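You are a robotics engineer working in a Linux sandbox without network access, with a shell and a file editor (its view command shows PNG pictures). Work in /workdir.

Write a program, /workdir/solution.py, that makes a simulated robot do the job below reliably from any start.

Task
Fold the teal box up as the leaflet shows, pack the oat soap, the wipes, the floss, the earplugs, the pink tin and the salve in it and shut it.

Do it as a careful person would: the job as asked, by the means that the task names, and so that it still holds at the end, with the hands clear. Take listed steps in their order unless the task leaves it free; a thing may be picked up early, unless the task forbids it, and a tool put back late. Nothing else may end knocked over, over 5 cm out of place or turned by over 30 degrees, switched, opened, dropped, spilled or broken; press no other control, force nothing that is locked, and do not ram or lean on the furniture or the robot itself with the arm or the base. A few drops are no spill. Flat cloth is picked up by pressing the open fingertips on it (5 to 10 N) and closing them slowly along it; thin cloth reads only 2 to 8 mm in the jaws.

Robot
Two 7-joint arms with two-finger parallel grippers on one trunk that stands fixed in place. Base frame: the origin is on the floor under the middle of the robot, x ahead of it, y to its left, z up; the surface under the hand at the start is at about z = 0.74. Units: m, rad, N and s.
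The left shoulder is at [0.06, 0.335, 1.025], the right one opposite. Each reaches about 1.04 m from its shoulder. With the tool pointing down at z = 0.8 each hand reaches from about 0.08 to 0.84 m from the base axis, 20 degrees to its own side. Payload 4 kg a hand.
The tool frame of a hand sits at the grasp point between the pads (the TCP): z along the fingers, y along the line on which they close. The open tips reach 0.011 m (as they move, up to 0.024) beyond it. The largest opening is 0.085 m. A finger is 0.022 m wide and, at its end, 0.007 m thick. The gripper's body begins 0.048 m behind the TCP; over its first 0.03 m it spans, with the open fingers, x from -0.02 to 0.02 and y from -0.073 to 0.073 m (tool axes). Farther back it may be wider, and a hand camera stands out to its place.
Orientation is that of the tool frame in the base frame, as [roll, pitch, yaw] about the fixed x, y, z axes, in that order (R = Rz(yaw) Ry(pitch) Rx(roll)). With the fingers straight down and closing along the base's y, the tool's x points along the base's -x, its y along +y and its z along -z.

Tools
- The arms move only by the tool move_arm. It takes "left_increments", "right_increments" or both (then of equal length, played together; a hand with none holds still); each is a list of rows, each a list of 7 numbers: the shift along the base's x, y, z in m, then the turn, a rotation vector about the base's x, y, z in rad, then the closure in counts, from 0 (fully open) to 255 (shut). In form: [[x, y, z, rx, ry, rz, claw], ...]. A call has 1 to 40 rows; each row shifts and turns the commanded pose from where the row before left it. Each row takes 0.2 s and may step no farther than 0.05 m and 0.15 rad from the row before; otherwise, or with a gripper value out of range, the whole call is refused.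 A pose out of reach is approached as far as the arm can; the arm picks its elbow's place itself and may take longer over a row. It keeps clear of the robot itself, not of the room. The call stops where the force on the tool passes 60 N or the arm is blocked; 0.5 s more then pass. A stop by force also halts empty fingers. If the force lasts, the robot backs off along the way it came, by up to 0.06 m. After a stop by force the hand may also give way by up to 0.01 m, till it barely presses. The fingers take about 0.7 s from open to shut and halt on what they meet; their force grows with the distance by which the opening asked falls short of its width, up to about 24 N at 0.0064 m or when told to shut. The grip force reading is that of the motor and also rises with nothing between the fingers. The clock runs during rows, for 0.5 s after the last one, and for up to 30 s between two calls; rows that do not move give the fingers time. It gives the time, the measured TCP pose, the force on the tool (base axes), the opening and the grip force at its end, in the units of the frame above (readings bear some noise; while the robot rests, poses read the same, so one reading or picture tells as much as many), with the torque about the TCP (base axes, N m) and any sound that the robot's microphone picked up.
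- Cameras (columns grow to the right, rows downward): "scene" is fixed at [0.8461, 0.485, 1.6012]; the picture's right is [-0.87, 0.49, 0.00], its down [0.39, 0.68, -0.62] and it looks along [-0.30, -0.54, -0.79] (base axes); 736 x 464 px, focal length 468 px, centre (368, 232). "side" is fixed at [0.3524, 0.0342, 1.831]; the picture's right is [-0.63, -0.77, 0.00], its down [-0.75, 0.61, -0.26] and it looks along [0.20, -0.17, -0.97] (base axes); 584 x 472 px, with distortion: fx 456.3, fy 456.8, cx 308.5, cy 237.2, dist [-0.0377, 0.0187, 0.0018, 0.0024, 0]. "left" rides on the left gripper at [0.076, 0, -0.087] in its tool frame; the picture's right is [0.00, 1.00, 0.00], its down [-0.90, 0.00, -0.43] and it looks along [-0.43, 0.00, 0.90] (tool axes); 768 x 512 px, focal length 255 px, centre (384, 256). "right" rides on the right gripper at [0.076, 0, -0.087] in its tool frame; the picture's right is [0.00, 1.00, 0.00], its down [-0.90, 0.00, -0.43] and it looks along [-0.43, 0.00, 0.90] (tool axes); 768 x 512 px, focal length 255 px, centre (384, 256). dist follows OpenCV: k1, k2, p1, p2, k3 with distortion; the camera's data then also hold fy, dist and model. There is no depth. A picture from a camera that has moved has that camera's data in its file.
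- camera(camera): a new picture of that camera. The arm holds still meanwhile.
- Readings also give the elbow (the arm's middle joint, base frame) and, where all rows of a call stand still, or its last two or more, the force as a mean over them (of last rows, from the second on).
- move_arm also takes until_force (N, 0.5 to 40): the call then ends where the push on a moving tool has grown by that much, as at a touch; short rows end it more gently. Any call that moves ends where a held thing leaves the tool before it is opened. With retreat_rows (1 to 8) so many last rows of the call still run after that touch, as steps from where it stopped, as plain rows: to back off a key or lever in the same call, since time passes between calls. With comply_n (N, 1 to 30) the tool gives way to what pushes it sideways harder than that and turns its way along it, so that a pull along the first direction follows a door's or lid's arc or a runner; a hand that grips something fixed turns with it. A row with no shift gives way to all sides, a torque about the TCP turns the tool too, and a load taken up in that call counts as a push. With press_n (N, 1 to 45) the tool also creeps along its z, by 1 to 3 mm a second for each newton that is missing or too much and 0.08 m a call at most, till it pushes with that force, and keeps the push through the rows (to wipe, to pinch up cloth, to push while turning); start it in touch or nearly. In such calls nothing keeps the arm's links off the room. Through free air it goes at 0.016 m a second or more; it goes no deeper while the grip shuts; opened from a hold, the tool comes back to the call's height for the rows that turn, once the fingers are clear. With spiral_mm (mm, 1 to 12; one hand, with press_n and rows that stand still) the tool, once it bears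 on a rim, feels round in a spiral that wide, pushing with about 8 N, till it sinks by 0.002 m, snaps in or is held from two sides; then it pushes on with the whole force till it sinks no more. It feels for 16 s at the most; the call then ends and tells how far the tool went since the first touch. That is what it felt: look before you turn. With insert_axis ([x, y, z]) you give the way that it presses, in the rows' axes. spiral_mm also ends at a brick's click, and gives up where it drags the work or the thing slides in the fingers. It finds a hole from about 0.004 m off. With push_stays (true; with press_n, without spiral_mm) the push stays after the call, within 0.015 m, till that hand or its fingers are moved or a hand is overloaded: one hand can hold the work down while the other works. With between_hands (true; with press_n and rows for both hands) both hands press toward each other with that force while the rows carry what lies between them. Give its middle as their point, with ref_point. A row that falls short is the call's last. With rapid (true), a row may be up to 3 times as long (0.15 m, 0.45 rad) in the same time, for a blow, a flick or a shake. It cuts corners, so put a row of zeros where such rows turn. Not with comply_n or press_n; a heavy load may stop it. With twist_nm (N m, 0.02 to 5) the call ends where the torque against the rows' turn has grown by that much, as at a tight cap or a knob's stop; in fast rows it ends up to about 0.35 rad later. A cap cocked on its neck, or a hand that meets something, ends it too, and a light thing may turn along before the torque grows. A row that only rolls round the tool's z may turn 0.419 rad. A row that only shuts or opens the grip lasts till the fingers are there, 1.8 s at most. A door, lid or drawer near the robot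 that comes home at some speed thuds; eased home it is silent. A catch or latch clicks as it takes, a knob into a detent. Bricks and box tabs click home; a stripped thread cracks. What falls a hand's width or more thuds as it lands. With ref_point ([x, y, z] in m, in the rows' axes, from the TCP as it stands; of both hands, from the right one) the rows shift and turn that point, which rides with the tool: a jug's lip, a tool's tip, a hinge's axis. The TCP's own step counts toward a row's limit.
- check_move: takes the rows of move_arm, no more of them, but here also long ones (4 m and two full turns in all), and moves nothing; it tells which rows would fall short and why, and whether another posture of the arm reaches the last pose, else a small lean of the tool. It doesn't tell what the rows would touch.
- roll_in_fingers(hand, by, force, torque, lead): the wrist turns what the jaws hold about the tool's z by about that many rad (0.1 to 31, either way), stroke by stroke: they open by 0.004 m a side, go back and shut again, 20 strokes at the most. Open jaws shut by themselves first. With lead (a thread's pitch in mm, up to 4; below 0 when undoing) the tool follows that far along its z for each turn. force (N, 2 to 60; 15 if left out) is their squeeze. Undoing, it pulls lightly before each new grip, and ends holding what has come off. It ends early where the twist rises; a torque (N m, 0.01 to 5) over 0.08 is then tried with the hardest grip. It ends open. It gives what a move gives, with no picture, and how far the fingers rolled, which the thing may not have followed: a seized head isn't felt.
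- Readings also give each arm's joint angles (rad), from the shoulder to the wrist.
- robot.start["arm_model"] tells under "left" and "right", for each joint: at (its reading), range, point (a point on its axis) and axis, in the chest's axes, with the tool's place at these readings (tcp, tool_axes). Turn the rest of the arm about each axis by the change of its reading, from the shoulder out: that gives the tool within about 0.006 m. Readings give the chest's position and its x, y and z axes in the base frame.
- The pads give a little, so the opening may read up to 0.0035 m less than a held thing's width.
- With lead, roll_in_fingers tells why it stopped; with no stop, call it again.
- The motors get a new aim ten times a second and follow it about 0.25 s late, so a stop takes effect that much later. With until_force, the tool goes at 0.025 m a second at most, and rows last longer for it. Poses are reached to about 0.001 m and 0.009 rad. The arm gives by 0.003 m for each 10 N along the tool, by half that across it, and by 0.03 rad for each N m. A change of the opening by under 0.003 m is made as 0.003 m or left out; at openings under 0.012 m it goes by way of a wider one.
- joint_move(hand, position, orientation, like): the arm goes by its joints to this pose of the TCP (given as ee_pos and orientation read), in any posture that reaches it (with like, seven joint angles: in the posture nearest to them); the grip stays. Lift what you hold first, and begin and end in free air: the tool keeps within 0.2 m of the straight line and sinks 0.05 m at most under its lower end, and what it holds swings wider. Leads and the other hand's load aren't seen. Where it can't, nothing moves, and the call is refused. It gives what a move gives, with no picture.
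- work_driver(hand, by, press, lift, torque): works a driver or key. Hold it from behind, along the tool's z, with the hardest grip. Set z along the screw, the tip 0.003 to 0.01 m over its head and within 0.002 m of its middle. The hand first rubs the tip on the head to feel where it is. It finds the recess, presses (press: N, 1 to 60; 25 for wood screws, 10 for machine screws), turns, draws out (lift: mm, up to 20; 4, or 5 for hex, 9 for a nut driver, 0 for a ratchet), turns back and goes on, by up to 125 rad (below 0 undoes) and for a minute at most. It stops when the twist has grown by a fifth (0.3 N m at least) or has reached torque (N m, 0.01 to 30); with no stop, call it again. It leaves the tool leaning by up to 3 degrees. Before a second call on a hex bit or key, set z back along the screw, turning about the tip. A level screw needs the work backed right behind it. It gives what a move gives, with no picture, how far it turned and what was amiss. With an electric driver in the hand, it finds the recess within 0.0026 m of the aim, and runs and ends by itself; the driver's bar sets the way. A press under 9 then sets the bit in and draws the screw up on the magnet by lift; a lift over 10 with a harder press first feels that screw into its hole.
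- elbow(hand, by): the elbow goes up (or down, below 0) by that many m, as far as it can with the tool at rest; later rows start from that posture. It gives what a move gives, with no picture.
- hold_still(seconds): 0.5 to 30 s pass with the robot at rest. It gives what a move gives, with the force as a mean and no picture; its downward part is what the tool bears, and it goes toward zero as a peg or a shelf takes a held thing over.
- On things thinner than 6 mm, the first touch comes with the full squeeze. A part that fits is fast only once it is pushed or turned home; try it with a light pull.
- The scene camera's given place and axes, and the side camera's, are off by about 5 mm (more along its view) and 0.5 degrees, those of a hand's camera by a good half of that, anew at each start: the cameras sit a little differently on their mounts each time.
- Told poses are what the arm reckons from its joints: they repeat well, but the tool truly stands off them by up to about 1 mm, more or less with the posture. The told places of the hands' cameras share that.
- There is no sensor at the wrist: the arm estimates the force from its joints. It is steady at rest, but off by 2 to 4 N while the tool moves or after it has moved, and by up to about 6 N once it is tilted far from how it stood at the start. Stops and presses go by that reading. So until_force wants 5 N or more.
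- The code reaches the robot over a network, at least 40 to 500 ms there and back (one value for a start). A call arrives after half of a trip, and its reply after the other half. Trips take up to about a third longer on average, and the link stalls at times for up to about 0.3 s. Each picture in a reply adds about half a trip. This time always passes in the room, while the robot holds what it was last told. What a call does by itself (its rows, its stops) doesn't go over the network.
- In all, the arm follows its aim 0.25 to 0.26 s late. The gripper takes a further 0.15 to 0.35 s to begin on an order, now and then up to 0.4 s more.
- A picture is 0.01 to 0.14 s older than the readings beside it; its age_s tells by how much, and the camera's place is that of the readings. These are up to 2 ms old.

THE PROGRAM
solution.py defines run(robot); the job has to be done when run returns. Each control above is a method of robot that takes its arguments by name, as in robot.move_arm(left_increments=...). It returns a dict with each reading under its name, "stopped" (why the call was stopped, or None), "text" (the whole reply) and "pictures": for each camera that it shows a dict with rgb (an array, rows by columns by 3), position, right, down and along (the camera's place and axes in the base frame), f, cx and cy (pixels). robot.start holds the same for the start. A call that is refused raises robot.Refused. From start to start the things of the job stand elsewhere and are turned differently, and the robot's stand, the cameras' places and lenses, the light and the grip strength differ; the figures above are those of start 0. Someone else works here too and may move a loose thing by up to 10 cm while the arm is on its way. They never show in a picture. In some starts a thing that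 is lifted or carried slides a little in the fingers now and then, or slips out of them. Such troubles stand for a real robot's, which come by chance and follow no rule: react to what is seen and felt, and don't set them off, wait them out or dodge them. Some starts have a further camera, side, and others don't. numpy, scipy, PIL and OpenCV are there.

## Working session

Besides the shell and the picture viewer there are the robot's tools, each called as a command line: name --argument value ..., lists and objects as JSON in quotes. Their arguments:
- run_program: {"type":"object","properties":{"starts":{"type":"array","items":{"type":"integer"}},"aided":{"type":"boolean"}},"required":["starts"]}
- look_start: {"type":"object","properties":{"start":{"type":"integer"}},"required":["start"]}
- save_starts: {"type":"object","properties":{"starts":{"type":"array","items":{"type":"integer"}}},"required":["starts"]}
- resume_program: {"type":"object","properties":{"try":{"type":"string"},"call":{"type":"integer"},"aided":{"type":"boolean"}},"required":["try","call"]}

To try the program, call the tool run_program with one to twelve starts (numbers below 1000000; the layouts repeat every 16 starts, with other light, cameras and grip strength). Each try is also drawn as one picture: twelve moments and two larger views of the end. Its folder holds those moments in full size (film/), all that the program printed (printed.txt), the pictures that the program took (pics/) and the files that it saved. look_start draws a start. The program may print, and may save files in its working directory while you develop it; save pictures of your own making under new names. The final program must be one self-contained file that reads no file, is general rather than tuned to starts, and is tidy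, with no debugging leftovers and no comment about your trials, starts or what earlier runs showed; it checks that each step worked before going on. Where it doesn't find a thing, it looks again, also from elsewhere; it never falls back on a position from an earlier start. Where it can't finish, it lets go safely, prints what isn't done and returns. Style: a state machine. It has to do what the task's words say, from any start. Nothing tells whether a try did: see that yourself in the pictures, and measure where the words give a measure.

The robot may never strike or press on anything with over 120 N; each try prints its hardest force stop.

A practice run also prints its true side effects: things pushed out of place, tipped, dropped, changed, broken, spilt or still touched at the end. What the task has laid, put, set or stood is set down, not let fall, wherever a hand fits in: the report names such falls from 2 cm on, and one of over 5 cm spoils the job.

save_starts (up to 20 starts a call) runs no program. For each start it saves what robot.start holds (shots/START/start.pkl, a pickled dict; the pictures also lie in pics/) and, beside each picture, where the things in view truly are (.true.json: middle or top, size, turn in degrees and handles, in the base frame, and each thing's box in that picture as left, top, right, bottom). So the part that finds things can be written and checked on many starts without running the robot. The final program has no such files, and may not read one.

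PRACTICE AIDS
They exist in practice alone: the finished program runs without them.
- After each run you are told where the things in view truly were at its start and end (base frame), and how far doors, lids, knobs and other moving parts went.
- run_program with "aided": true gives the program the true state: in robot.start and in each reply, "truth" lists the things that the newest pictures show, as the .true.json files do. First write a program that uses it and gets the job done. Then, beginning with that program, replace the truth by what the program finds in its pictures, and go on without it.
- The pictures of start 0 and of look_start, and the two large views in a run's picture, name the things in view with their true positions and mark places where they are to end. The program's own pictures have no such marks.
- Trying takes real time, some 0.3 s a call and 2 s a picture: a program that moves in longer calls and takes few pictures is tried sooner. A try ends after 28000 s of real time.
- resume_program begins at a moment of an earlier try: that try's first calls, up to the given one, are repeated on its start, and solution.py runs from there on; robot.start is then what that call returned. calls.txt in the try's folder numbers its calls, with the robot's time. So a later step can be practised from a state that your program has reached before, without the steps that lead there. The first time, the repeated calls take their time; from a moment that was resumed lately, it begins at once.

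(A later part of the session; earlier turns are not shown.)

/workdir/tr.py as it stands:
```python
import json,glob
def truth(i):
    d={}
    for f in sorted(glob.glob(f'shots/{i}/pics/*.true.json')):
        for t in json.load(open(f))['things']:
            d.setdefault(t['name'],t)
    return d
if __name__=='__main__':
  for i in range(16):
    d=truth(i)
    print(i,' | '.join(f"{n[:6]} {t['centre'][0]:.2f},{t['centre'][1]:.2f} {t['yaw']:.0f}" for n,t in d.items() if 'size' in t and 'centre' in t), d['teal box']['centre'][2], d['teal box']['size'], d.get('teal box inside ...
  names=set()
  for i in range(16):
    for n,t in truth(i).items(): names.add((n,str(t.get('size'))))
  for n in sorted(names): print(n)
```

View /workdir/v/a.png

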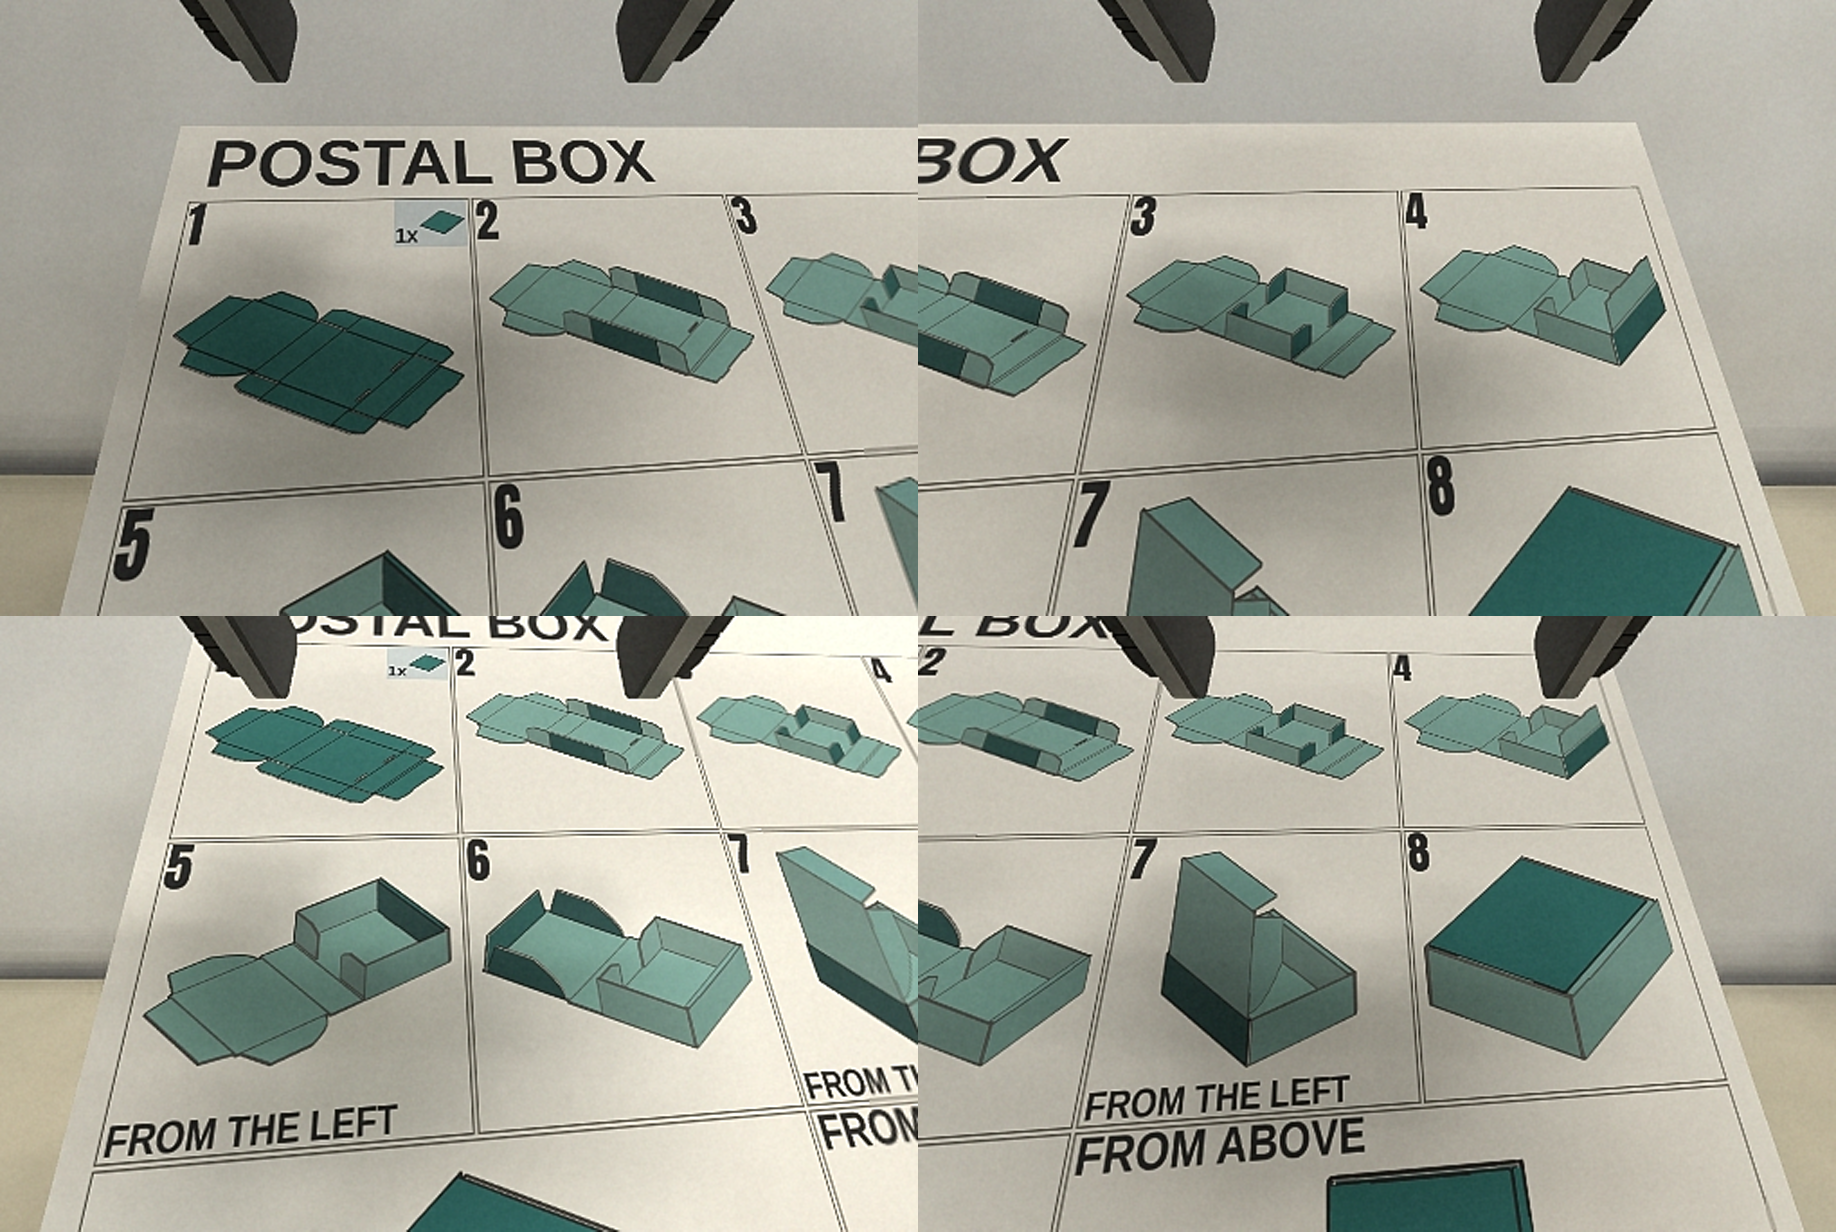

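View /workdir/v/blank.png

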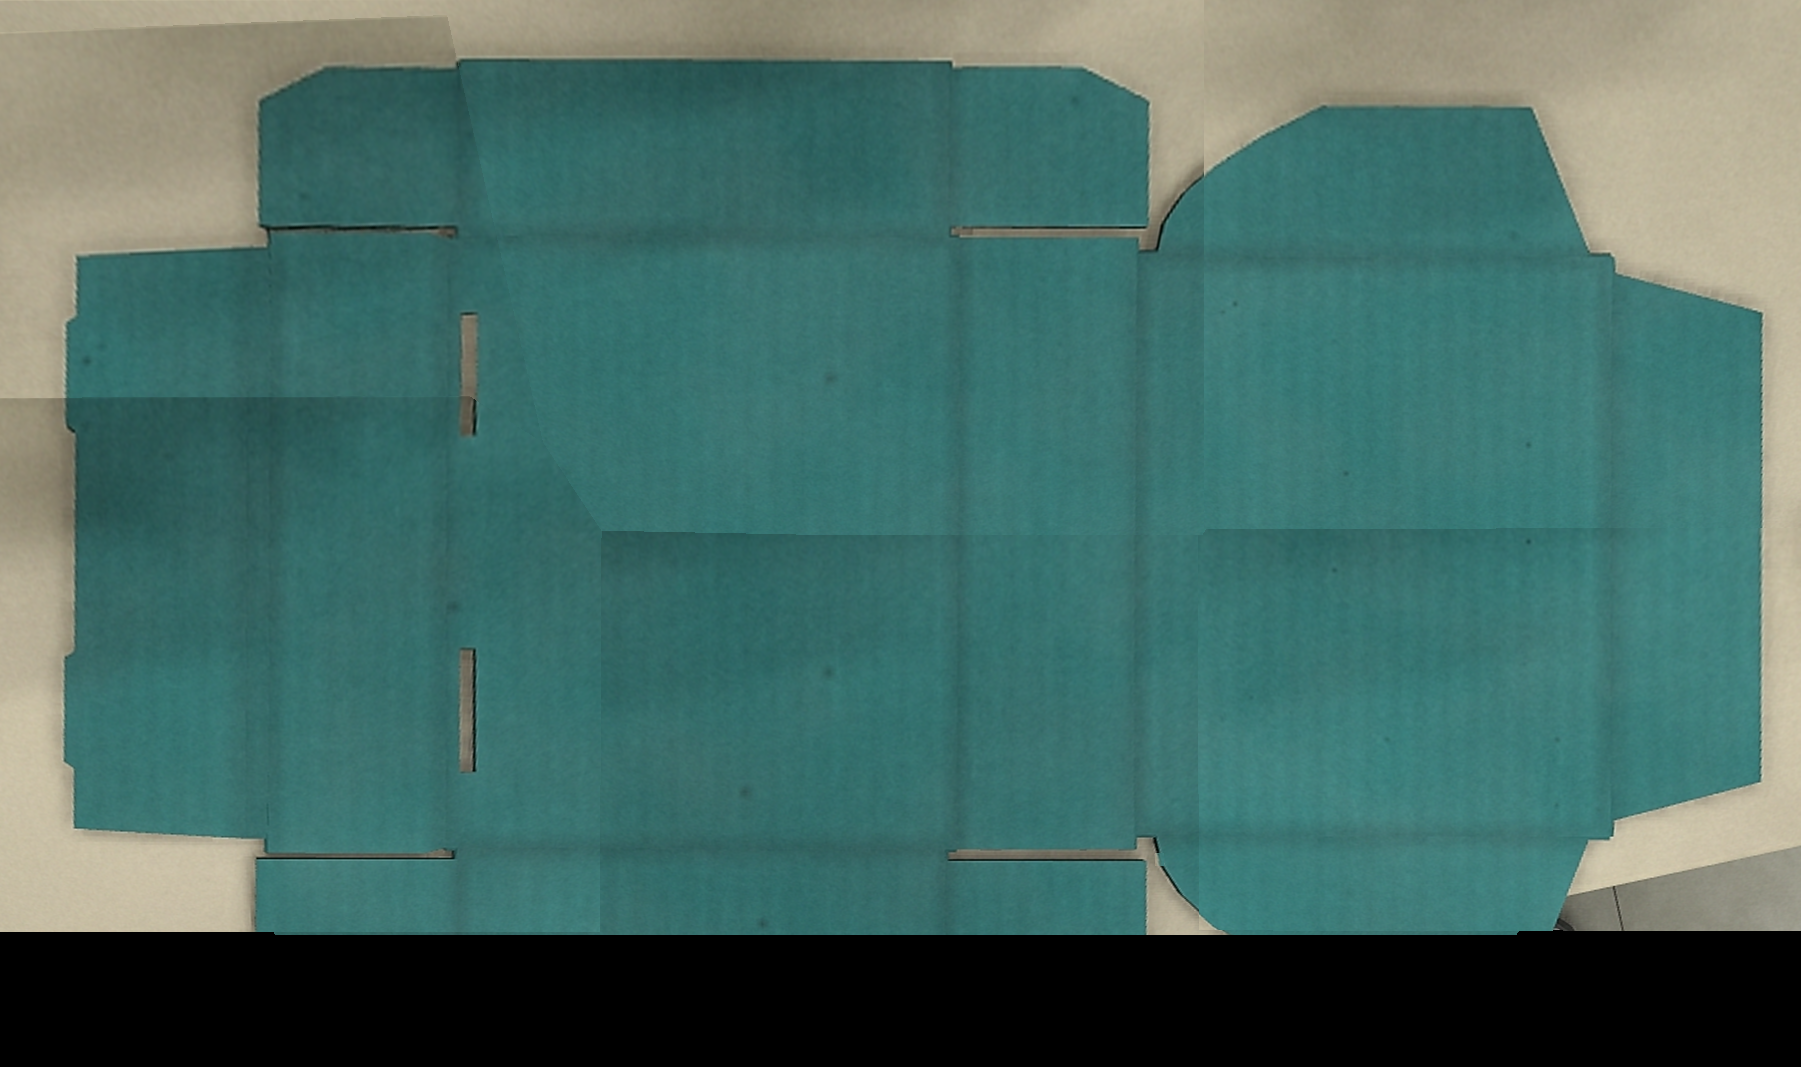

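```bash
cd /workdir
cat > lib0.py <<'E'
import numpy as np, cv2
from scipy.spatial.transform import Rotation as Ro
np.set_printoptions(precision=4,suppress=True,linewidth=200)
HANDS=('left','right')
def unit(v): v=np.asarray(v,float); return v/np.linalg.norm(v)
def frame(z,y):
    z=unit(z); y=np.asarray(y,float); y=unit(y-z*(y@z)); return Ro.from_matrix(np.c_[np.cross(y,z),y,z])
def rot(ax,deg): return Ro.from_rotvec(unit(ax)*np.radians(deg))
def tip_len(g): return np.interp(g,[0,64,128,192,255],[.011,.0172,.0215,.0237,.024])
class Rig:
    def __init__(s,robot):
        s.robot=robot; s.r=robot.start; s.cmd={}; s.g={}
        for h in HANDS:
            s.sync(h); s.g[h]=float(np.clip(255*(1-s.r[h+'_finger_gap']/.085),0,255))
    def pose(s,h): return np.array(s.r[h+'_ee_pos']),Ro.from_euler('xyz',s.r[h+'_orientation'])
    def sync(s,h): s.cmd[h]=s.pose(h)
    def F(s,h): return np.array(s.r[h+'_wrist_force'])
    def play(s,paths,step=.04,turn=.13,**kw):
        n=max(len(p) for p in paths.values()); rows={h:[] for h in paths}
        cur={h:s.cmd[h] for h in paths}
        for i in range(n):
            seg={}
            for h,p in paths.items():
                P,R,g=p[min(i,len(p)-1)]
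                seg[h]=(np.asarray(P)-cur[h][0],(R*cur[h][1].inv()).as_rotvec(),g); cur[h]=(np.asarray(P,float),R); s.g[h]=g
            k=int(max(max(np.linalg.norm(d)/step,np.linalg.norm(w)/turn) for d,w,g in seg.values()))+1
            for h,(d,w,g) in seg.items(): rows[h]+=[[*map(float,d/k),*map(float,w/k),float(g)]]*k
        N=len(next(iter(rows.values())))
        for i in range(0,N,40):
            s.r=s.robot.move_arm(**{h+'_increments':rows[h][i:i+40] for h in rows},**kw)
            if s.r['stopped']: print('STOP',s.r['stopped']); break
        for h in paths:
            if s.r['stopped']: s.sync(h)
            else: s.cmd[h]=cur[h]
        for l in s.r['text'].split('\n'):
            if not l.startswith(('left','right','chest','clock')): print('  >>',l)
        return s.r['stopped']
    def go(s,h,P,R=None,g=None,**kw):
        return s.play({h:[(P,R if R is not None else s.cmd[h][1],s.g[h] if g is None else g)]},**kw)
    def cam(s,c):
        r=s.robot.camera(camera=c); s.t=r.get('truth'); return r['pictures'][c]
    def truth(s): return {t['name'].replace('teal box ',''):t for t in s.r.get('truth',[])}
    def ang(s):
        t=s.truth(); b=t.get('teal box',{})
        return f"{b.get('centre')} {b.get('yaw')} {b.get('tilt')} "+' '.join(f"{''.join(w[0] for w in n.split())}={v['now']:.0f}" for n,v in sorted(t.items()) if 'now' in v)
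class Box:
    def __init__(s,c,yaw): s.c=np.array([c[0],c[1],.74]); s.R=Ro.from_euler('z',yaw,degrees=True)
    def P(s,*p): return s.c+s.R.apply(p)
    def D(s,*p): return s.R.apply(p)
    def inv(s,P): return s.R.inv().apply(np.asarray(P)-s.c)
E
cat > e1.py <<'E'
def run(robot):
    s=Rig(robot); t=s.truth()['teal box']; B=Box(t['centre'],t['yaw'])
    def log(m,h): 
        print(m,'cmd',B.inv(s.cmd[h][0]),'is',B.inv(s.pose(h)[0]),'F',B.R.inv().apply(s.F(h)).round(1),'Fo',B.R.inv().apply(s.F('left' if h=='right' else 'right')).round(1),s.ang())
    Rh=B.R*frame([0,-.6,-1],[-1,0,0])
    hold=lambda z:B.P(0.03,0.03,z)-Rh.apply([0,0,.024])
    Rl=B.R*rot([0,1,0],-3)*frame([0,0,-1],[-1,0,0])
    Rl=B.R*rot([1,0,0],25)*rot([0,1,0],-3)*frame([0,0,-1],[1,0,0])
    off=np.array([0,-.0425,.011])
    tipl=lambda x,y,z:B.P(x,y,z)-Rl.apply(off)
    s.play({'right':[(hold(.06),Rh,255)],'left':[(tipl(-.152,-.02,.2),Rl,0)]})
    s.cam('scene')
    for z in (.016,.012,.009,.006,.003,0):
        s.go('right',hold(z)); log('hold','right')
    s.go('right',hold(0)); log('same','right')
    s.go('left',tipl(-.152,-.02,.02)); s.cam('left')
    for z in (.010,.008,.006,.004,.003):
        s.go('left',tipl(-.152,-.02,z)); log('down','left')
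    s.go('left',tipl(-.152,-.02,.0048)); log('down','left')
    for x in (-.148,-.146,-.144,-.143):
        s.go('left',tipl(x,-.02,.0048)); log('in','left')
    s.cam('left')
    for a in (3,6,10,15,20,30,40):
        a=np.radians(a); s.go('left',tipl(-.0914-.0516*np.cos(a),-.02,.0048+.052*np.sin(a))); log('arc','left')
    s.cam('left'); s.cam('scene')
E
cat lib0.py e1.py > solution.py
```

```text
(no output)
```

run_program --starts '[0]' --aided true

```text
start 0: the program ran to its end; ended at 25 s after 31 calls; force stops 0; side effects: order box is still touched; picture: runs/004_start0/film.png
truly, at the start (base frame, m): teal box middle [0.527, 0.05, 0.741], turned 168.0 degrees; oat soap middle [0.656, 0.291, 0.75], turned 105.0 degrees; teal box inside top [0.527, 0.048, 0.743], turned 168.0 degrees; wipes middle [0.77, 0.168, 0.749], turned 94.0 degrees; floss middle [0.525, 0.338, 0.748], turned -18.0 degrees; earplugs middle [0.725, -0.45, 0.75], turned -140.0 degrees; pink tin middle [0.694, -0.181, 0.749], turned 90.0 degrees; salve middle [0.453, -0.306, 0.749], turned -8.0 degrees; teal box wall top middle [0.555, 0.18, 0.741], turned to -0.0 degrees (shut 90.0, open 0.0); teal box front wall middle [0.549, 0.151, 0.741], turned to -0.0 degrees (shut 90.0, open 0.0); teal box inner wall middle [0.561, 0.209, 0.741], turned to -0.0 degrees (shut 90.0, open 0.0); teal box right front ear middle [0.433, 0.175, 0.741], turned to -0.0 degrees (shut 90.0, open 0.0); teal box lid flap middle [0.465, -0.238, 0.741], turned to 0.0 degrees (shut 90.0, open 0.0); teal box right side middle [0.411, 0.075, 0.741], turned to 0.0 degrees (shut 90.0, open 0.0); teal box lid middle [0.484, -0.147, 0.741], turned to -0.0 degrees (shut 90.0, open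 0.0); teal box left front ear middle [0.664, 0.125, 0.741], turned to -0.0 degrees (shut 90.0, open 0.0)
truly, at the end (base frame, m): teal box middle [0.527, 0.051, 0.741], turned 168.0 degrees; oat soap middle [0.656, 0.291, 0.75], turned 105.0 degrees; teal box inside top [0.527, 0.049, 0.743], turned 168.0 degrees; wipes middle [0.77, 0.168, 0.749], turned 94.0 degrees; floss middle [0.525, 0.338, 0.748], turned -18.0 degrees; earplugs middle [0.725, -0.45, 0.75], turned -140.0 degrees; pink tin middle [0.694, -0.181, 0.749], turned 90.0 degrees; salve middle [0.453, -0.306, 0.749], turned -8.0 degrees; teal box left side middle [0.643, 0.026, 0.742], turned to 0.0 degrees (shut 90.0, open 0.0); teal box back wall middle [0.506, -0.05, 0.741], turned to 0.1 degrees (shut 90.0, open 0.0); teal box left front ear middle [0.664, 0.126, 0.742], turned to -0.0 degrees (shut 90.0, open 0.0); teal box right side middle [0.412, 0.075, 0.741], turned to 0.1 degrees (shut 90.0, open 0.0); teal box right back ear middle [0.39, -0.025, 0.742], turned to 0.1 degrees (shut 90.0, open 0.0); teal box front wall middle [0.549, 0.152, 0.742], turned to -0.0 degrees (shut 90.0, open 0.0); teal box left back ear middle [0.621, -0.074, 0.741], turned to 0.0 degrees (shut 90.0, open 0.0); teal box wall top middle [0.555, 0.181, 0.742], turned to -0.0 degrees (shut 90.0, open 0.0)
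truly, parts that move: teal box wall top turns from 90 (shut) to 0 (open) degrees: -0 at the start, -0 to -0 on the way, -0 at the end; teal box front wall turns from 90 (shut) to 0 (open) degrees: -0 at the start, -0 to -0 on the way, -0 at the end; teal box inner wall turns from 90 (shut) to 0 (open) degrees: -0 at the start, -0 to -0 on the way, -0 at the end; teal box right front ear turns from 90 (shut) to 0 (open) degrees: -0 at the start, -0 to -0 on the way, -0 at the end; teal box lid flap turns from 90 (shut) to 0 (open) degrees: 0 at the start, 0 to 0 on the way, 0 at the end; teal box right side turns from 90 (shut) to 0 (open) degrees: 0 at the start, 0 to 0.1 on the way, 0.1 at the end; teal box lid turns from 90 (shut) to 0 (open) degrees: -0 at the start, -0 to -0 on the way, -0 at the end; teal box left front ear turns from 90 (shut) to 0 (open) degrees: -0 at the start, -0 to -0 on the way, -0 at the end
=-0 ls=0 rbe=0 rs=0 wt=-0
down cmd [-0.1101 -0.0256  0.016 ] is [-0.1103 -0.0257  0.0168] F [1.  0.8 1. ] Fo [ 3.8  6.1 19.6] [0.527, 0.05, 0.741] 168.0 0 bw=0 fw=-0 lbe=0 lfe=-0 ls=0 rbe=0 rs=0 wt=-0
down cmd [-0.1101 -0.0256  0.015 ] is [-0.1103 -0.0257  0.0166] F [1.3 0.4 2.4] Fo [ 4.   6.2 19.7] [0.527, 0.05, 0.741] 168.0 0 bw=0 fw=-0 lbe=0 lfe=-0 ls=0 rbe=0 rs=0 wt=-0
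down cmd [-0.1101 -0.0256  0.0168] is [-0.11   -0.0257  0.0169] F [1.  0.2 0.2] Fo [ 4.   6.2 19.8] [0.527, 0.05, 0.741] 168.0 0 bw=0 fw=-0 lbe=0 lfe=-0 ls=0 rbe=0 rs=0 wt=-0
in cmd [-0.1061 -0.0256  0.0168] is [-0.1064 -0.0251  0.0171] F [ 1.8 -0.4  0.6] Fo [ 3.8  6.1 19.6] [0.527, 0.05, 0.741] 168.0 0 bw=0 fw=-0 lbe=0 lfe=-0 ls=0 rbe=0 rs=0 wt=-0
in cmd [-0.1041 -0.0256  0.0168] is [-0.1048 -0.0258  0.0167] F [ 0.2 -0.1  1.2] Fo [ 3.8  6.1 19.7] [0.527, 0.05, 0.741] 168.0 0 bw=0 fw=-0 lbe=0 lfe=-0 ls=0 rbe=0 rs=0 wt=-0
in cmd [-0.1021 -0.0256  0.0168] is [-0.1025 -0.0259  0.017 ] F [-1.2  0.8 -0.7] Fo [ 4.   6.1 19.8] [0.527, 0.05, 0.741] 168.0 0 bw=0 fw=-0 lbe=0 lfe=-0 ls=0 rbe=0 rs=0 wt=-0
in cmd [-0.1011 -0.0256  0.0168] is [-0.1024 -0.0258  0.0174] F [-2.4  0.3 -0.4] Fo [ 4.   6.  19.7] [0.527, 0.05, 0.741] 168.0 0 bw=0 fw=-0 lbe=0 lfe=-0 ls=1 rbe=0 rs=0 wt=-0
arc cmd [-0.1011 -0.0256  0.0195] is [-0.1023 -0.0256  0.0196] F [-3.1 -0.4 -1.3] Fo [ 3.7  6.  19.8] [0.527, 0.05, 0.741] 168.0 0 bw=0 fw=-0 lbe=0 lfe=-0 ls=3 rbe=0 rs=0 wt=-0
arc cmd [-0.1009 -0.0256  0.0222] is [-0.1023 -0.0257  0.0215] F [-2.3  0.2 -2. ] Fo [ 3.7  6.1 19.7] [0.527, 0.051, 0.741] 168.0 0 bw=0 fw=-0 lbe=0 lfe=-0 ls=5 rbe=0 rs=0 wt=-0
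arc cmd [-0.1004 -0.0256  0.0258] is [-0.1019 -0.0257  0.0253] F [-3.2 -1.3 -1.8] Fo [ 3.9  6.  19.8] [0.527, 0.051, 0.741] 168.0 0 bw=0 fw=-0 lbe=0 lfe=-0 ls=8 rbe=0 rs=0 wt=-0
arc cmd [-0.0994 -0.0256  0.0302] is [-0.0988 -0.025   0.03  ] F [-1.3  0.  -1.2] Fo [ 3.8  5.7 19.6] [0.527, 0.051, 0.741] 168.0 0 bw=0 fw=-0 lbe=0 lfe=-0 ls=0 rbe=0 rs=0 wt=-0
arc cmd [-0.098  -0.0256  0.0346] is [-0.0986 -0.0252  0.035 ] F [ 0.6 -1.9 -1.4] Fo [ 3.7  5.7 19.4] [0.527, 0.051, 0.741] 168.0 0 bw=0 fw=-0 lbe=0 lfe=-0 ls=0 rbe=0 rs=0 wt=-0
arc cmd [-0.0942 -0.0256  0.0428] is [-0.0942 -0.0259  0.0429] F [ 0.8 -0.1 -1.4] Fo [ 3.8  5.6 19.4] [0.527, 0.051, 0.741] 168.0 0 bw=0 fw=-0 lbe=0 lfe=-0 ls=0 rbe=0 rs=0 wt=-0
arc cmd [-0.0891 -0.0256  0.0502] is [-0.0889 -0.0255  0.0499] F [-0.1 -0.6 -0.3] Fo [ 3.9  5.6 19.6] [0.527, 0.051, 0.741] 168.0 0 bw=0 fw=-0 lbe=0 lfe=-0 ls=0 rbe=0 rs=0 wt=-0
```

```bash
cd /workdir; head -14 runs/004_start0/printed.txt | cut -c1-170; cat > m.py <<'E'
import sys,glob,cv2,numpy as np
# m.py RUN [pattern|indices] : montage of program's pictures
run=sorted(glob.glob(f'runs/{int(sys.argv[1]):03d}_*'))[int(sys.argv[4]) if len(sys.argv)>4 else 0]
fs=[f for f in sorted(glob.glob(run+'/pics/*.png'),key=lambda f:int(f.split('/')[-1].split('_')[0])) if not f.split('/')[-1].startswith('000')]
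sel=sys.argv[2] if len(sys.argv)>2 else ':'
if ':' in sel: fs=eval(f'fs[{sel}]')
elif sel[0].isalpha(): fs=[f for f in fs if sel in f]
else: fs=[fs[int(i)] for i in sel.split(',')]
nc=int(sys.argv[3]) if len(sys.argv)>3 else 2
w=min(768,1536//nc); h=w*2//3
ims=[]
for f in fs:
    im=cv2.imread(f); k=min(w/im.shape[1],h/im.shape[0]); im=cv2.resize(im,None,fx=k,fy=k,interpolation=cv2.INTER_AREA)
    o=np.zeros((h,w,3),np.uint8); o[:im.shape[0],:im.shape[1]]=im[:h,:w]; cv2.putText(o,f.split('/')[-1][:-4],(4,16),0,.5,(0,0,255),2); ims.append(o)
while len(ims)%nc: ims.append(ims[0]*0)
cv2.imwrite('v/a.png',np.vstack([np.hstack(ims[i:i+nc]) for i in range(0,len(ims),nc)]))
print(len(fs))
E
python3 m.py 4 1:
```

```text
hold cmd [0.03   0.0423 0.0366] is [0.0307 0.0416 0.0359] F [0.3 2.9 1.8] Fo [ 1.   1.  -1.3] [0.527, 0.05, 0.741] 168.0 0 bw=-0 fw=-0 lbe=0 ls=-0 l=-0 rbe=0 rfe=-0 rs=0
hold cmd [0.03   0.0423 0.0326] is [0.0312 0.0423 0.0316] F [1.2 1.8 2.1] Fo [ 0.9  1.  -1.3] [0.527, 0.05, 0.741] 168.0 0 bw=-0 fw=-0 lbe=0 ls=-0 l=-0 rbe=0 rfe=-0 rs=0
hold cmd [0.03   0.0423 0.0296] is [0.0301 0.0425 0.0296] F [0.6 2.2 4.1] Fo [ 1.   1.  -1.3] [0.527, 0.05, 0.741] 168.0 0 bw=0 fw=-0 lbe=0 ls=0 l=-0 rbe=0 rfe=-0 rs=0
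hold cmd [0.03   0.0423 0.0266] is [0.0302 0.0424 0.0294] F [1.9 3.3 8.4] Fo [ 1.   1.  -1.2] [0.527, 0.05, 0.741] 168.0 0 bw=0 fw=-0 lbe=0 ls=0 l=-0 rbe=0 rfe=-0 rs=0
hold cmd [0.03   0.0423 0.0236] is [0.0302 0.0424 0.0292] F [ 3.1  4.8 14.3] Fo [ 1.   1.  -1.2] [0.527, 0.05, 0.741] 168.0 0 bw=0 fw=-0 lbe=0 ls=0 l=-0 rbe=0 rfe=-0 rs=0
hold cmd [0.03   0.0423 0.0206] is [0.0303 0.0424 0.0291] F [ 4.3  6.6 20.1] Fo [ 1.   0.9 -1.3] [0.527, 0.05, 0.741] 168.0 0 bw=0 fw=-0 lbe=0 ls=0 l=-0 rbe=0 rfe=-0 rs=0
same cmd [0.03   0.0423 0.0206] is [0.0304 0.0423 0.0291] F [ 4.3  6.5 19.9] Fo [ 1.1  1.1 -1.3] [0.527, 0.05, 0.741] 168.0 0 bw=0 fw=-0 lbe=0 ls=0 l=-0 rbe=0 rfe=-0 rs=0
down cmd [-0.1101 -0.0256  0.022 ] is [-0.1102 -0.0253  0.0219] F [ 0.6 -0.7  1. ] Fo [ 4.1  6.3 20. ] [0.527, 0.05, 0.741] 168.0 0 bw=0 fw=-0 lbe=0 lfe=-0 ls=0 rbe=0 rs=
down cmd [-0.1101 -0.0256  0.02  ] is [-0.1106 -0.0252  0.0203] F [ 0.3 -0.3 -0.2] Fo [ 3.9  6.2 19.7] [0.527, 0.05, 0.741] 168.0 0 bw=0 fw=-0 lbe=0 lfe=-0 ls=0 rbe=0 rs=
down cmd [-0.1101 -0.0256  0.018 ] is [-0.1105 -0.0257  0.0177] F [ 0.5  0.2 -1.7] Fo [ 4.   6.3 20. ] [0.527, 0.05, 0.741] 168.0 0 bw=0 fw=-0 lbe=0 lfe=-0 ls=0 rbe=0 rs=
down cmd [-0.1101 -0.0256  0.016 ] is [-0.1103 -0.0257  0.0168] F [1.  0.8 1. ] Fo [ 3.8  6.1 19.6] [0.527, 0.05, 0.741] 168.0 0 bw=0 fw=-0 lbe=0 lfe=-0 ls=0 rbe=0 rs=0 w
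down cmd [-0.1101 -0.0256  0.015 ] is [-0.1103 -0.0257  0.0166] F [1.3 0.4 2.4] Fo [ 4.   6.2 19.7] [0.527, 0.05, 0.741] 168.0 0 bw=0 fw=-0 lbe=0 lfe=-0 ls=0 rbe=0 rs=0 w
down cmd [-0.1101 -0.0256  0.0168] is [-0.11   -0.0257  0.0169] F [1.  0.2 0.2] Fo [ 4.   6.2 19.8] [0.527, 0.05, 0.741] 168.0 0 bw=0 fw=-0 lbe=0 lfe=-0 ls=0 rbe=0 rs=0 w
in cmd [-0.1061 -0.0256  0.0168] is [-0.1064 -0.0251  0.0171] F [ 1.8 -0.4  0.6] Fo [ 3.8  6.1 19.6] [0.527, 0.05, 0.741] 168.0 0 bw=0 fw=-0 lbe=0 lfe=-0 ls=0 rbe=0 rs=0 
4
```

View /workdir/v/a.png

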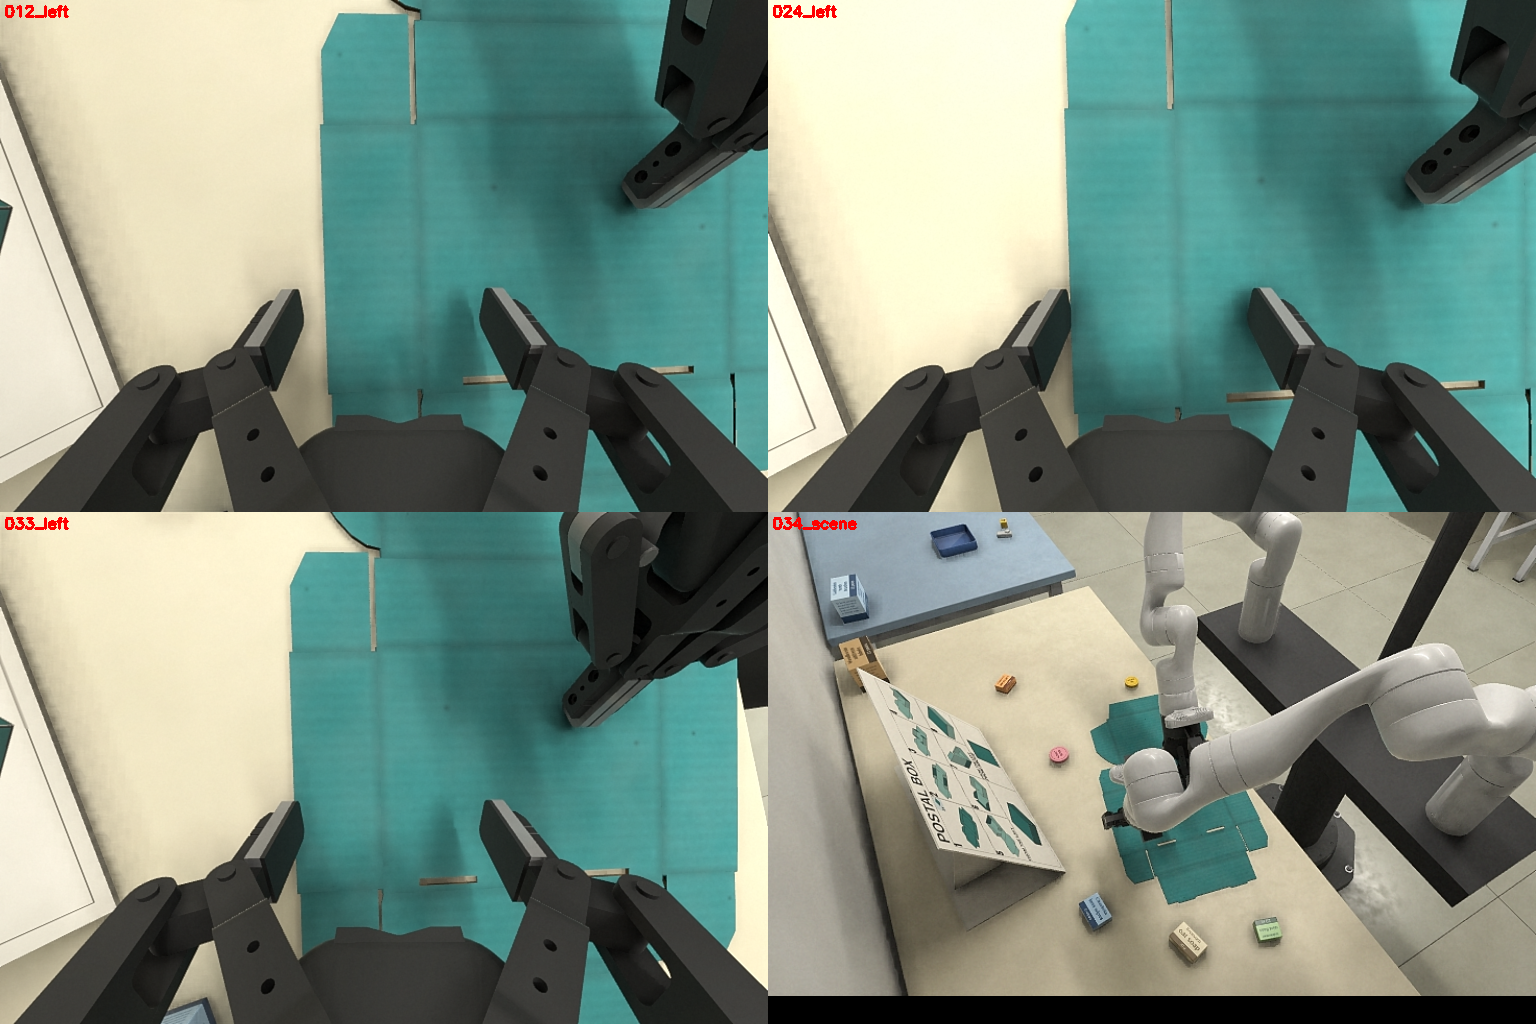

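```bash
cd /workdir; cat >> lib0.py <<'E'
_log=open('log.txt','w')
def print(*a,**k): _log.write(' '.join(map(str,a))+'\n'); _log.flush()
E
cat > e1.py <<'E'
def run(robot):
    s=Rig(robot); t=s.truth()['teal box']; B=Box(t['centre'],t['yaw'])
    def log(m,h): 
        t=s.truth()
        print(m,s.r['clock'],'err',(B.inv(s.pose(h)[0])-B.inv(s.cmd[h][0]))*1000,'F',B.R.inv().apply(s.F(h)).round(1),t['teal box']['centre'],t['teal box']['yaw'],[t[k]['now'] for k in ('left side','left back ear') if k in t])
    Rh=B.R*frame([0,-.6,-1],[-1,0,0])
    hold=lambda z:B.P(0.03,0.03,z)-Rh.apply([0,0,.024])
    Rl=B.R*rot([1,0,0],10)*rot([0,1,0],-3)*frame([0,0,-1],[1,0,0])
    off=np.array([0,-.0425,.011])
    tipl=lambda x,y,z:B.P(x,y,z)-Rl.apply(off)
    s.play({'right':[(hold(.06),Rh,255)],'left':[(tipl(-.152,-.02,.2),Rl,0)]})
    s.go('right',hold(0)); log('same','right')
    s.go('left',tipl(-.152,-.02,.02)); s.cam('left')
    for z in (.005,.003,.002,.001,.002):
        s.go('left',tipl(-.152,-.02,z)); log('down','left')
    for x in (-.145,-.143,-.141,-.140):
        s.go('left',tipl(x,-.02,.002)); log('in','left')
    def arc(a,r=.0486,z0=.002):
        a=np.radians(a); s.go('left',tipl(-.0914-r*np.cos(a),-.02,z0+r*np.sin(a))); log('arc %d'%np.degrees(a),'left')
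    for a in (3,6,10,15,20,30,40): arc(a)
    s.cam('left')
    for a in (50,60,70,80,90): arc(a,.044,0)
    s.cam('left')
    for a in (80,70,60,50,40): arc(a,.044,0)
    robot.hold_still(seconds=10); arc(40,.044,0)
    for a in (60,80,100,110,120,130): arc(a,.04,0)
    s.cam('left')
    for a in (120,110,100,90,80,70,60): arc(a,.04,0)
    for i in range(3):
        robot.hold_still(seconds=10); arc(60,.04,0)
    s.cam('left'); s.cam('scene')
E
cat lib0.py e1.py > solution.py
```

```text
(no output)
```

run_program --starts '[0]' --aided true

```text
start 0: the program ran to its end; ended at 84 s after 56 calls; force stops 0; side effects: order box is still touched; picture: runs/005_start0/film.png
truly, at the start (base frame, m): teal box middle [0.527, 0.05, 0.741], turned 168.0 degrees; oat soap middle [0.656, 0.291, 0.75], turned 105.0 degrees; teal box inside top [0.527, 0.048, 0.743], turned 168.0 degrees; wipes middle [0.77, 0.168, 0.749], turned 94.0 degrees; floss middle [0.525, 0.338, 0.748], turned -18.0 degrees; earplugs middle [0.725, -0.45, 0.75], turned -140.0 degrees; pink tin middle [0.694, -0.181, 0.749], turned 90.0 degrees; salve middle [0.453, -0.306, 0.749], turned -8.0 degrees; teal box wall top middle [0.555, 0.18, 0.741], turned to -0.0 degrees (shut 90.0, open 0.0); teal box front wall middle [0.549, 0.151, 0.741], turned to -0.0 degrees (shut 90.0, open 0.0); teal box inner wall middle [0.561, 0.209, 0.741], turned to -0.0 degrees (shut 90.0, open 0.0); teal box right front ear middle [0.433, 0.175, 0.741], turned to -0.0 degrees (shut 90.0, open 0.0); teal box lid flap middle [0.465, -0.238, 0.741], turned to 0.0 degrees (shut 90.0, open 0.0); teal box right side middle [0.411, 0.075, 0.741], turned to 0.0 degrees (shut 90.0, open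 0.0); teal box lid middle [0.484, -0.147, 0.741], turned to -0.0 degrees (shut 90.0, open 0.0); teal box left front ear middle [0.664, 0.125, 0.741], turned to -0.0 degrees (shut 90.0, open 0.0)
truly, at the end (base frame, m): teal box middle [0.527, 0.052, 0.741], turned 169.0 degrees; oat soap middle [0.656, 0.291, 0.75], turned 105.0 degrees; teal box inside top [0.527, 0.05, 0.743], turned 169.0 degrees; wipes middle [0.77, 0.168, 0.749], turned 94.0 degrees; floss middle [0.525, 0.338, 0.748], turned -18.0 degrees; earplugs middle [0.725, -0.45, 0.75], turned -140.0 degrees; pink tin middle [0.694, -0.181, 0.749], turned 90.0 degrees; salve middle [0.453, -0.306, 0.749], turned -8.0 degrees; teal box left side middle [0.643, 0.028, 0.742], turned to 0.0 degrees (shut 90.0, open 0.0); teal box back wall middle [0.507, -0.049, 0.741], turned to 0.1 degrees (shut 90.0, open 0.0); teal box right side middle [0.411, 0.075, 0.742], turned to 0.2 degrees (shut 90.0, open 0.0); teal box left front ear middle [0.663, 0.129, 0.742], turned to -0.0 degrees (shut 90.0, open 0.0); teal box right back ear middle [0.391, -0.025, 0.742], turned to 0.3 degrees (shut 90.0, open 0.0); teal box front wall middle [0.548, 0.153, 0.742], turned to -0.0 degrees (shut 90.0, open 0.0); teal box left back ear middle [0.622, -0.072, 0.742], turned to 0.2 degrees (shut 90.0, open 0.0); teal box wall top middle [0.554, 0.182, 0.742], turned to -0.0 degrees (shut 90.0, open 0.0)
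truly, parts that move: teal box wall top turns from 90 (shut) to 0 (open) degrees: -0 at the start, -0 to -0 on the way, -0 at the end; teal box front wall turns from 90 (shut) to 0 (open) degrees: -0 at the start, -0 to -0 on the way, -0 at the end; teal box inner wall turns from 90 (shut) to 0 (open) degrees: -0 at the start, -0 to -0 on the way, -0 at the end; teal box right front ear turns from 90 (shut) to 0 (open) degrees: -0 at the start, -0 to -0 on the way, -0 at the end; teal box lid flap turns from 90 (shut) to 0 (open) degrees: 0 at the start, 0 to 0 on the way, 0 at the end; teal box right side turns from 90 (shut) to 0 (open) degrees: 0 at the start, 0 to 0.2 on the way, 0.2 at the end; teal box lid turns from 90 (shut) to 0 (open) degrees: -0 at the start, -0.1 to -0 on the way, -0.1 at the end; teal box left front ear turns from 90 (shut) to 0 (open) degrees: -0 at the start, -0 to -0 on the way, -0 at the end
```

```bash
cd /workdir; cat runs/005*/log.txt; python3 m.py 5 1:
```

```text
same 4.6 err [ 0.9809 -1.0031  8.2202] F [ 3.4  5.  20.5] [0.527, 0.05, 0.741] 168.0 [0.1, 0.2]
down 7.2 err [0.4505 0.1044 0.6915] F [-0.1 -1.8  0.1] [0.527, 0.05, 0.741] 168.0 [0.1, 0.2]
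down 8.0 err [0.9812 0.0127 0.4915] F [-0.4 -1.2 -0.1] [0.527, 0.05, 0.741] 168.0 [0.1, 0.2]
down 9.0 err [ 0.3381 -0.3284  0.3915] F [ 0.3 -0.9 -0.2] [0.527, 0.05, 0.741] 168.0 [0.1, 0.2]
down 9.8 err [ 0.4775 -0.5033  0.8915] F [ 0.8 -1.   0.3] [0.527, 0.05, 0.741] 168.0 [0.1, 0.2]
down 10.6 err [ 0.8479 -0.3223  0.0915] F [ 0.  -0.7 -1.2] [0.527, 0.05, 0.741] 168.0 [0.1, 0.2]
in 11.3 err [ 0.4554 -0.1447  0.3915] F [-0.7  0.1 -0.3] [0.527, 0.05, 0.741] 168.0 [0.4, 0.2]
in 12.1 err [-1.3074 -0.2987  1.0915] F [-4.  -0.2 -0.1] [0.527, 0.05, 0.741] 168.0 [1.2, 0.2]
in 13.0 err [-2.9455 -1.0396  1.0915] F [-6.2 -1.2 -1. ] [0.527, 0.051, 0.741] 168.0 [1.3, 0.2]
in 13.8 err [-3.5896 -1.2707  1.7915] F [-7.3 -0.8 -0.8] [0.527, 0.051, 0.741] 168.0 [2.1, 0.2]
arc 3 14.6 err [-3.5731 -1.662   0.6479] F [-6.4 -0.6 -1.6] [0.527, 0.051, 0.741] 168.0 [3.7, 0.2]
arc 6 15.4 err [-3.2213 -1.8515  1.2114] F [-6.2 -0.3 -2.1] [0.527, 0.051, 0.741] 168.0 [6.9, 0.2]
arc 10 16.2 err [-2.9463 -1.9994  1.1522] F [-5.2 -1.  -1.5] [0.527, 0.051, 0.741] 168.0 [10.5, 0.2]
arc 14 17.0 err [-2.7965 -2.6926  0.5129] F [-6.5 -2.2 -2.2] [0.527, 0.052, 0.741] 168.0 [14.0, 0.2]
arc 20 17.8 err [0.6761 0.4635 0.4693] F [-1.1  0.3 -1.1] [0.527, 0.052, 0.741] 169.0 [0.0, 0.2]
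arc 29 18.5 err [0.5879 0.3879 0.1915] F [ 0.9 -1.  -0.5] [0.527, 0.052, 0.741] 169.0 [0.0, 0.2]
arc 40 19.3 err [ 0.6588 -0.2     0.652 ] F [-1.1  0.2 -0.5] [0.527, 0.052, 0.741] 169.0 [0.0, 0.2]
arc 50 20.3 err [ 1.0849 -0.0479 -0.3145] F [ 0.7 -1.2 -0.1] [0.527, 0.052, 0.741] 169.0 [0.0, 0.2]
arc 59 21.1 err [0.8998 0.1236 0.3864] F [-0.1 -0.7  0.1] [0.527, 0.052, 0.741] 169.0 [0.0, 0.2]
arc 70 21.9 err [ 0.5207 -0.013  -0.055 ] F [-1.6 -1.3 -1.3] [0.527, 0.052, 0.741] 169.0 [0.0, 0.2]
arc 80 22.6 err [0.879  0.0021 0.5599] F [ 0.8 -1.  -0.8] [0.527, 0.052, 0.741] 169.0 [0.0, 0.2]
arc 90 23.4 err [0.593  0.0319 0.6915] F [0.2 0.2 0.5] [0.527, 0.052, 0.741] 169.0 [0.0, 0.2]
arc 80 24.3 err [ 0.7249 -0.2351  0.7599] F [ 0.2 -0.5 -0.3] [0.527, 0.052, 0.741] 169.0 [0.0, 0.2]
arc 70 25.1 err [ 0.7787 -0.2648  0.545 ] F [ 0.  -0.5 -0.8] [0.527, 0.052, 0.741] 169.0 [0.0, 0.2]
arc 59 25.9 err [ 0.7666 -0.2114  0.6864] F [ 1.   1.  -0.1] [0.527, 0.052, 0.741] 169.0 [0.0, 0.2]
arc 50 26.7 err [0.9455 0.127  0.2855] F [ 0.2 -1.3  0.4] [0.527, 0.052, 0.741] 169.0 [0.0, 0.2]
arc 40 27.5 err [1.2494 0.1634 0.7088] F [ 0.7 -0.7  0.4] [0.527, 0.052, 0.741] 169.0 [0.0, 0.2]
arc 40 38.9 err [ 0.9975 -0.0946  0.4088] F [ 0.6 -1.3  0.4] [0.527, 0.052, 0.741] 169.0 [0.0, 0.2]
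arc 59 39.6 err [1.2535 0.1128 1.0505] F [-1.2 -0.6 -1.5] [0.527, 0.052, 0.741] 169.0 [0.0, 0.2]
arc 80 40.4 err [ 0.7566 -0.2852  0.6992] F [-0.4 -1.1 -0.4] [0.527, 0.052, 0.741] 169.0 [0.0, 0.2]
arc 100 41.2 err [ 0.4624 -0.7686  0.6992] F [-0.2 -0.8 -1.1] [0.527, 0.052, 0.741] 169.0 [0.0, 0.2]
arc 110 42.0 err [ 1.1321 -0.0126  0.6038] F [-0.7  0.6 -0.6] [0.527, 0.052, 0.741] 169.0 [0.0]
arc 119 42.8 err [ 0.4631 -0.1407  0.7505] F [-1.6 -0.5 -1.5] [0.527, 0.052, 0.741] 169.0 [0.0]
arc 130 43.6 err [ 0.4579 -0.0523  0.5497] F [-0.3 -0.1 -0.3] [0.527, 0.052, 0.741] 169.0 [0.0]
arc 119 44.5 err [1.3996 0.2629 0.8505] F [-0.4 -0.3  0.4] [0.527, 0.052, 0.741] 169.0 [0.0]
arc 110 45.4 err [0.7971 0.1207 0.5038] F [ 0.7  0.1 -0.4] [0.527, 0.052, 0.741] 169.0 [0.0]
arc 100 46.2 err [ 0.4355 -0.1609  0.6992] F [-0.2  0.3 -1.3] [0.527, 0.052, 0.741] 169.0 [0.0, 0.2]
arc 90 47.0 err [0.9634 0.2129 0.2915] F [ 0.2  0.  -1.4] [0.527, 0.052, 0.741] 169.0 [0.0, 0.2]
arc 80 47.8 err [ 1.3435 -0.1604  0.4992] F [ 0.3  0.7 -0.4] [0.527, 0.052, 0.741] 169.0 [0.0, 0.2]
arc 70 48.6 err [0.3472 0.1387 0.5038] F [-0.6 -0.1 -0.8] [0.527, 0.052, 0.741] 169.0 [0.0, 0.2]
arc 59 49.4 err [ 0.3793 -0.5842  0.3505] F [0.8 0.7 0.8] [0.527, 0.052, 0.741] 169.0 [0.0, 0.2]
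arc 59 60.7 err [ 0.6728 -0.5219  0.4505] F [0.8 0.8 0.7] [0.527, 0.052, 0.741] 169.0 [0.0, 0.2]
arc 59 72.1 err [ 0.6728 -0.5219  0.3505] F [0.8 0.8 0.7] [0.527, 0.052, 0.741] 169.0 [0.0, 0.2]
arc 59 83.5 err [ 0.6728 -0.5219  0.3505] F [0.7 0.8 0.7] [0.527, 0.052, 0.741] 169.0 [0.0, 0.2]
5
```

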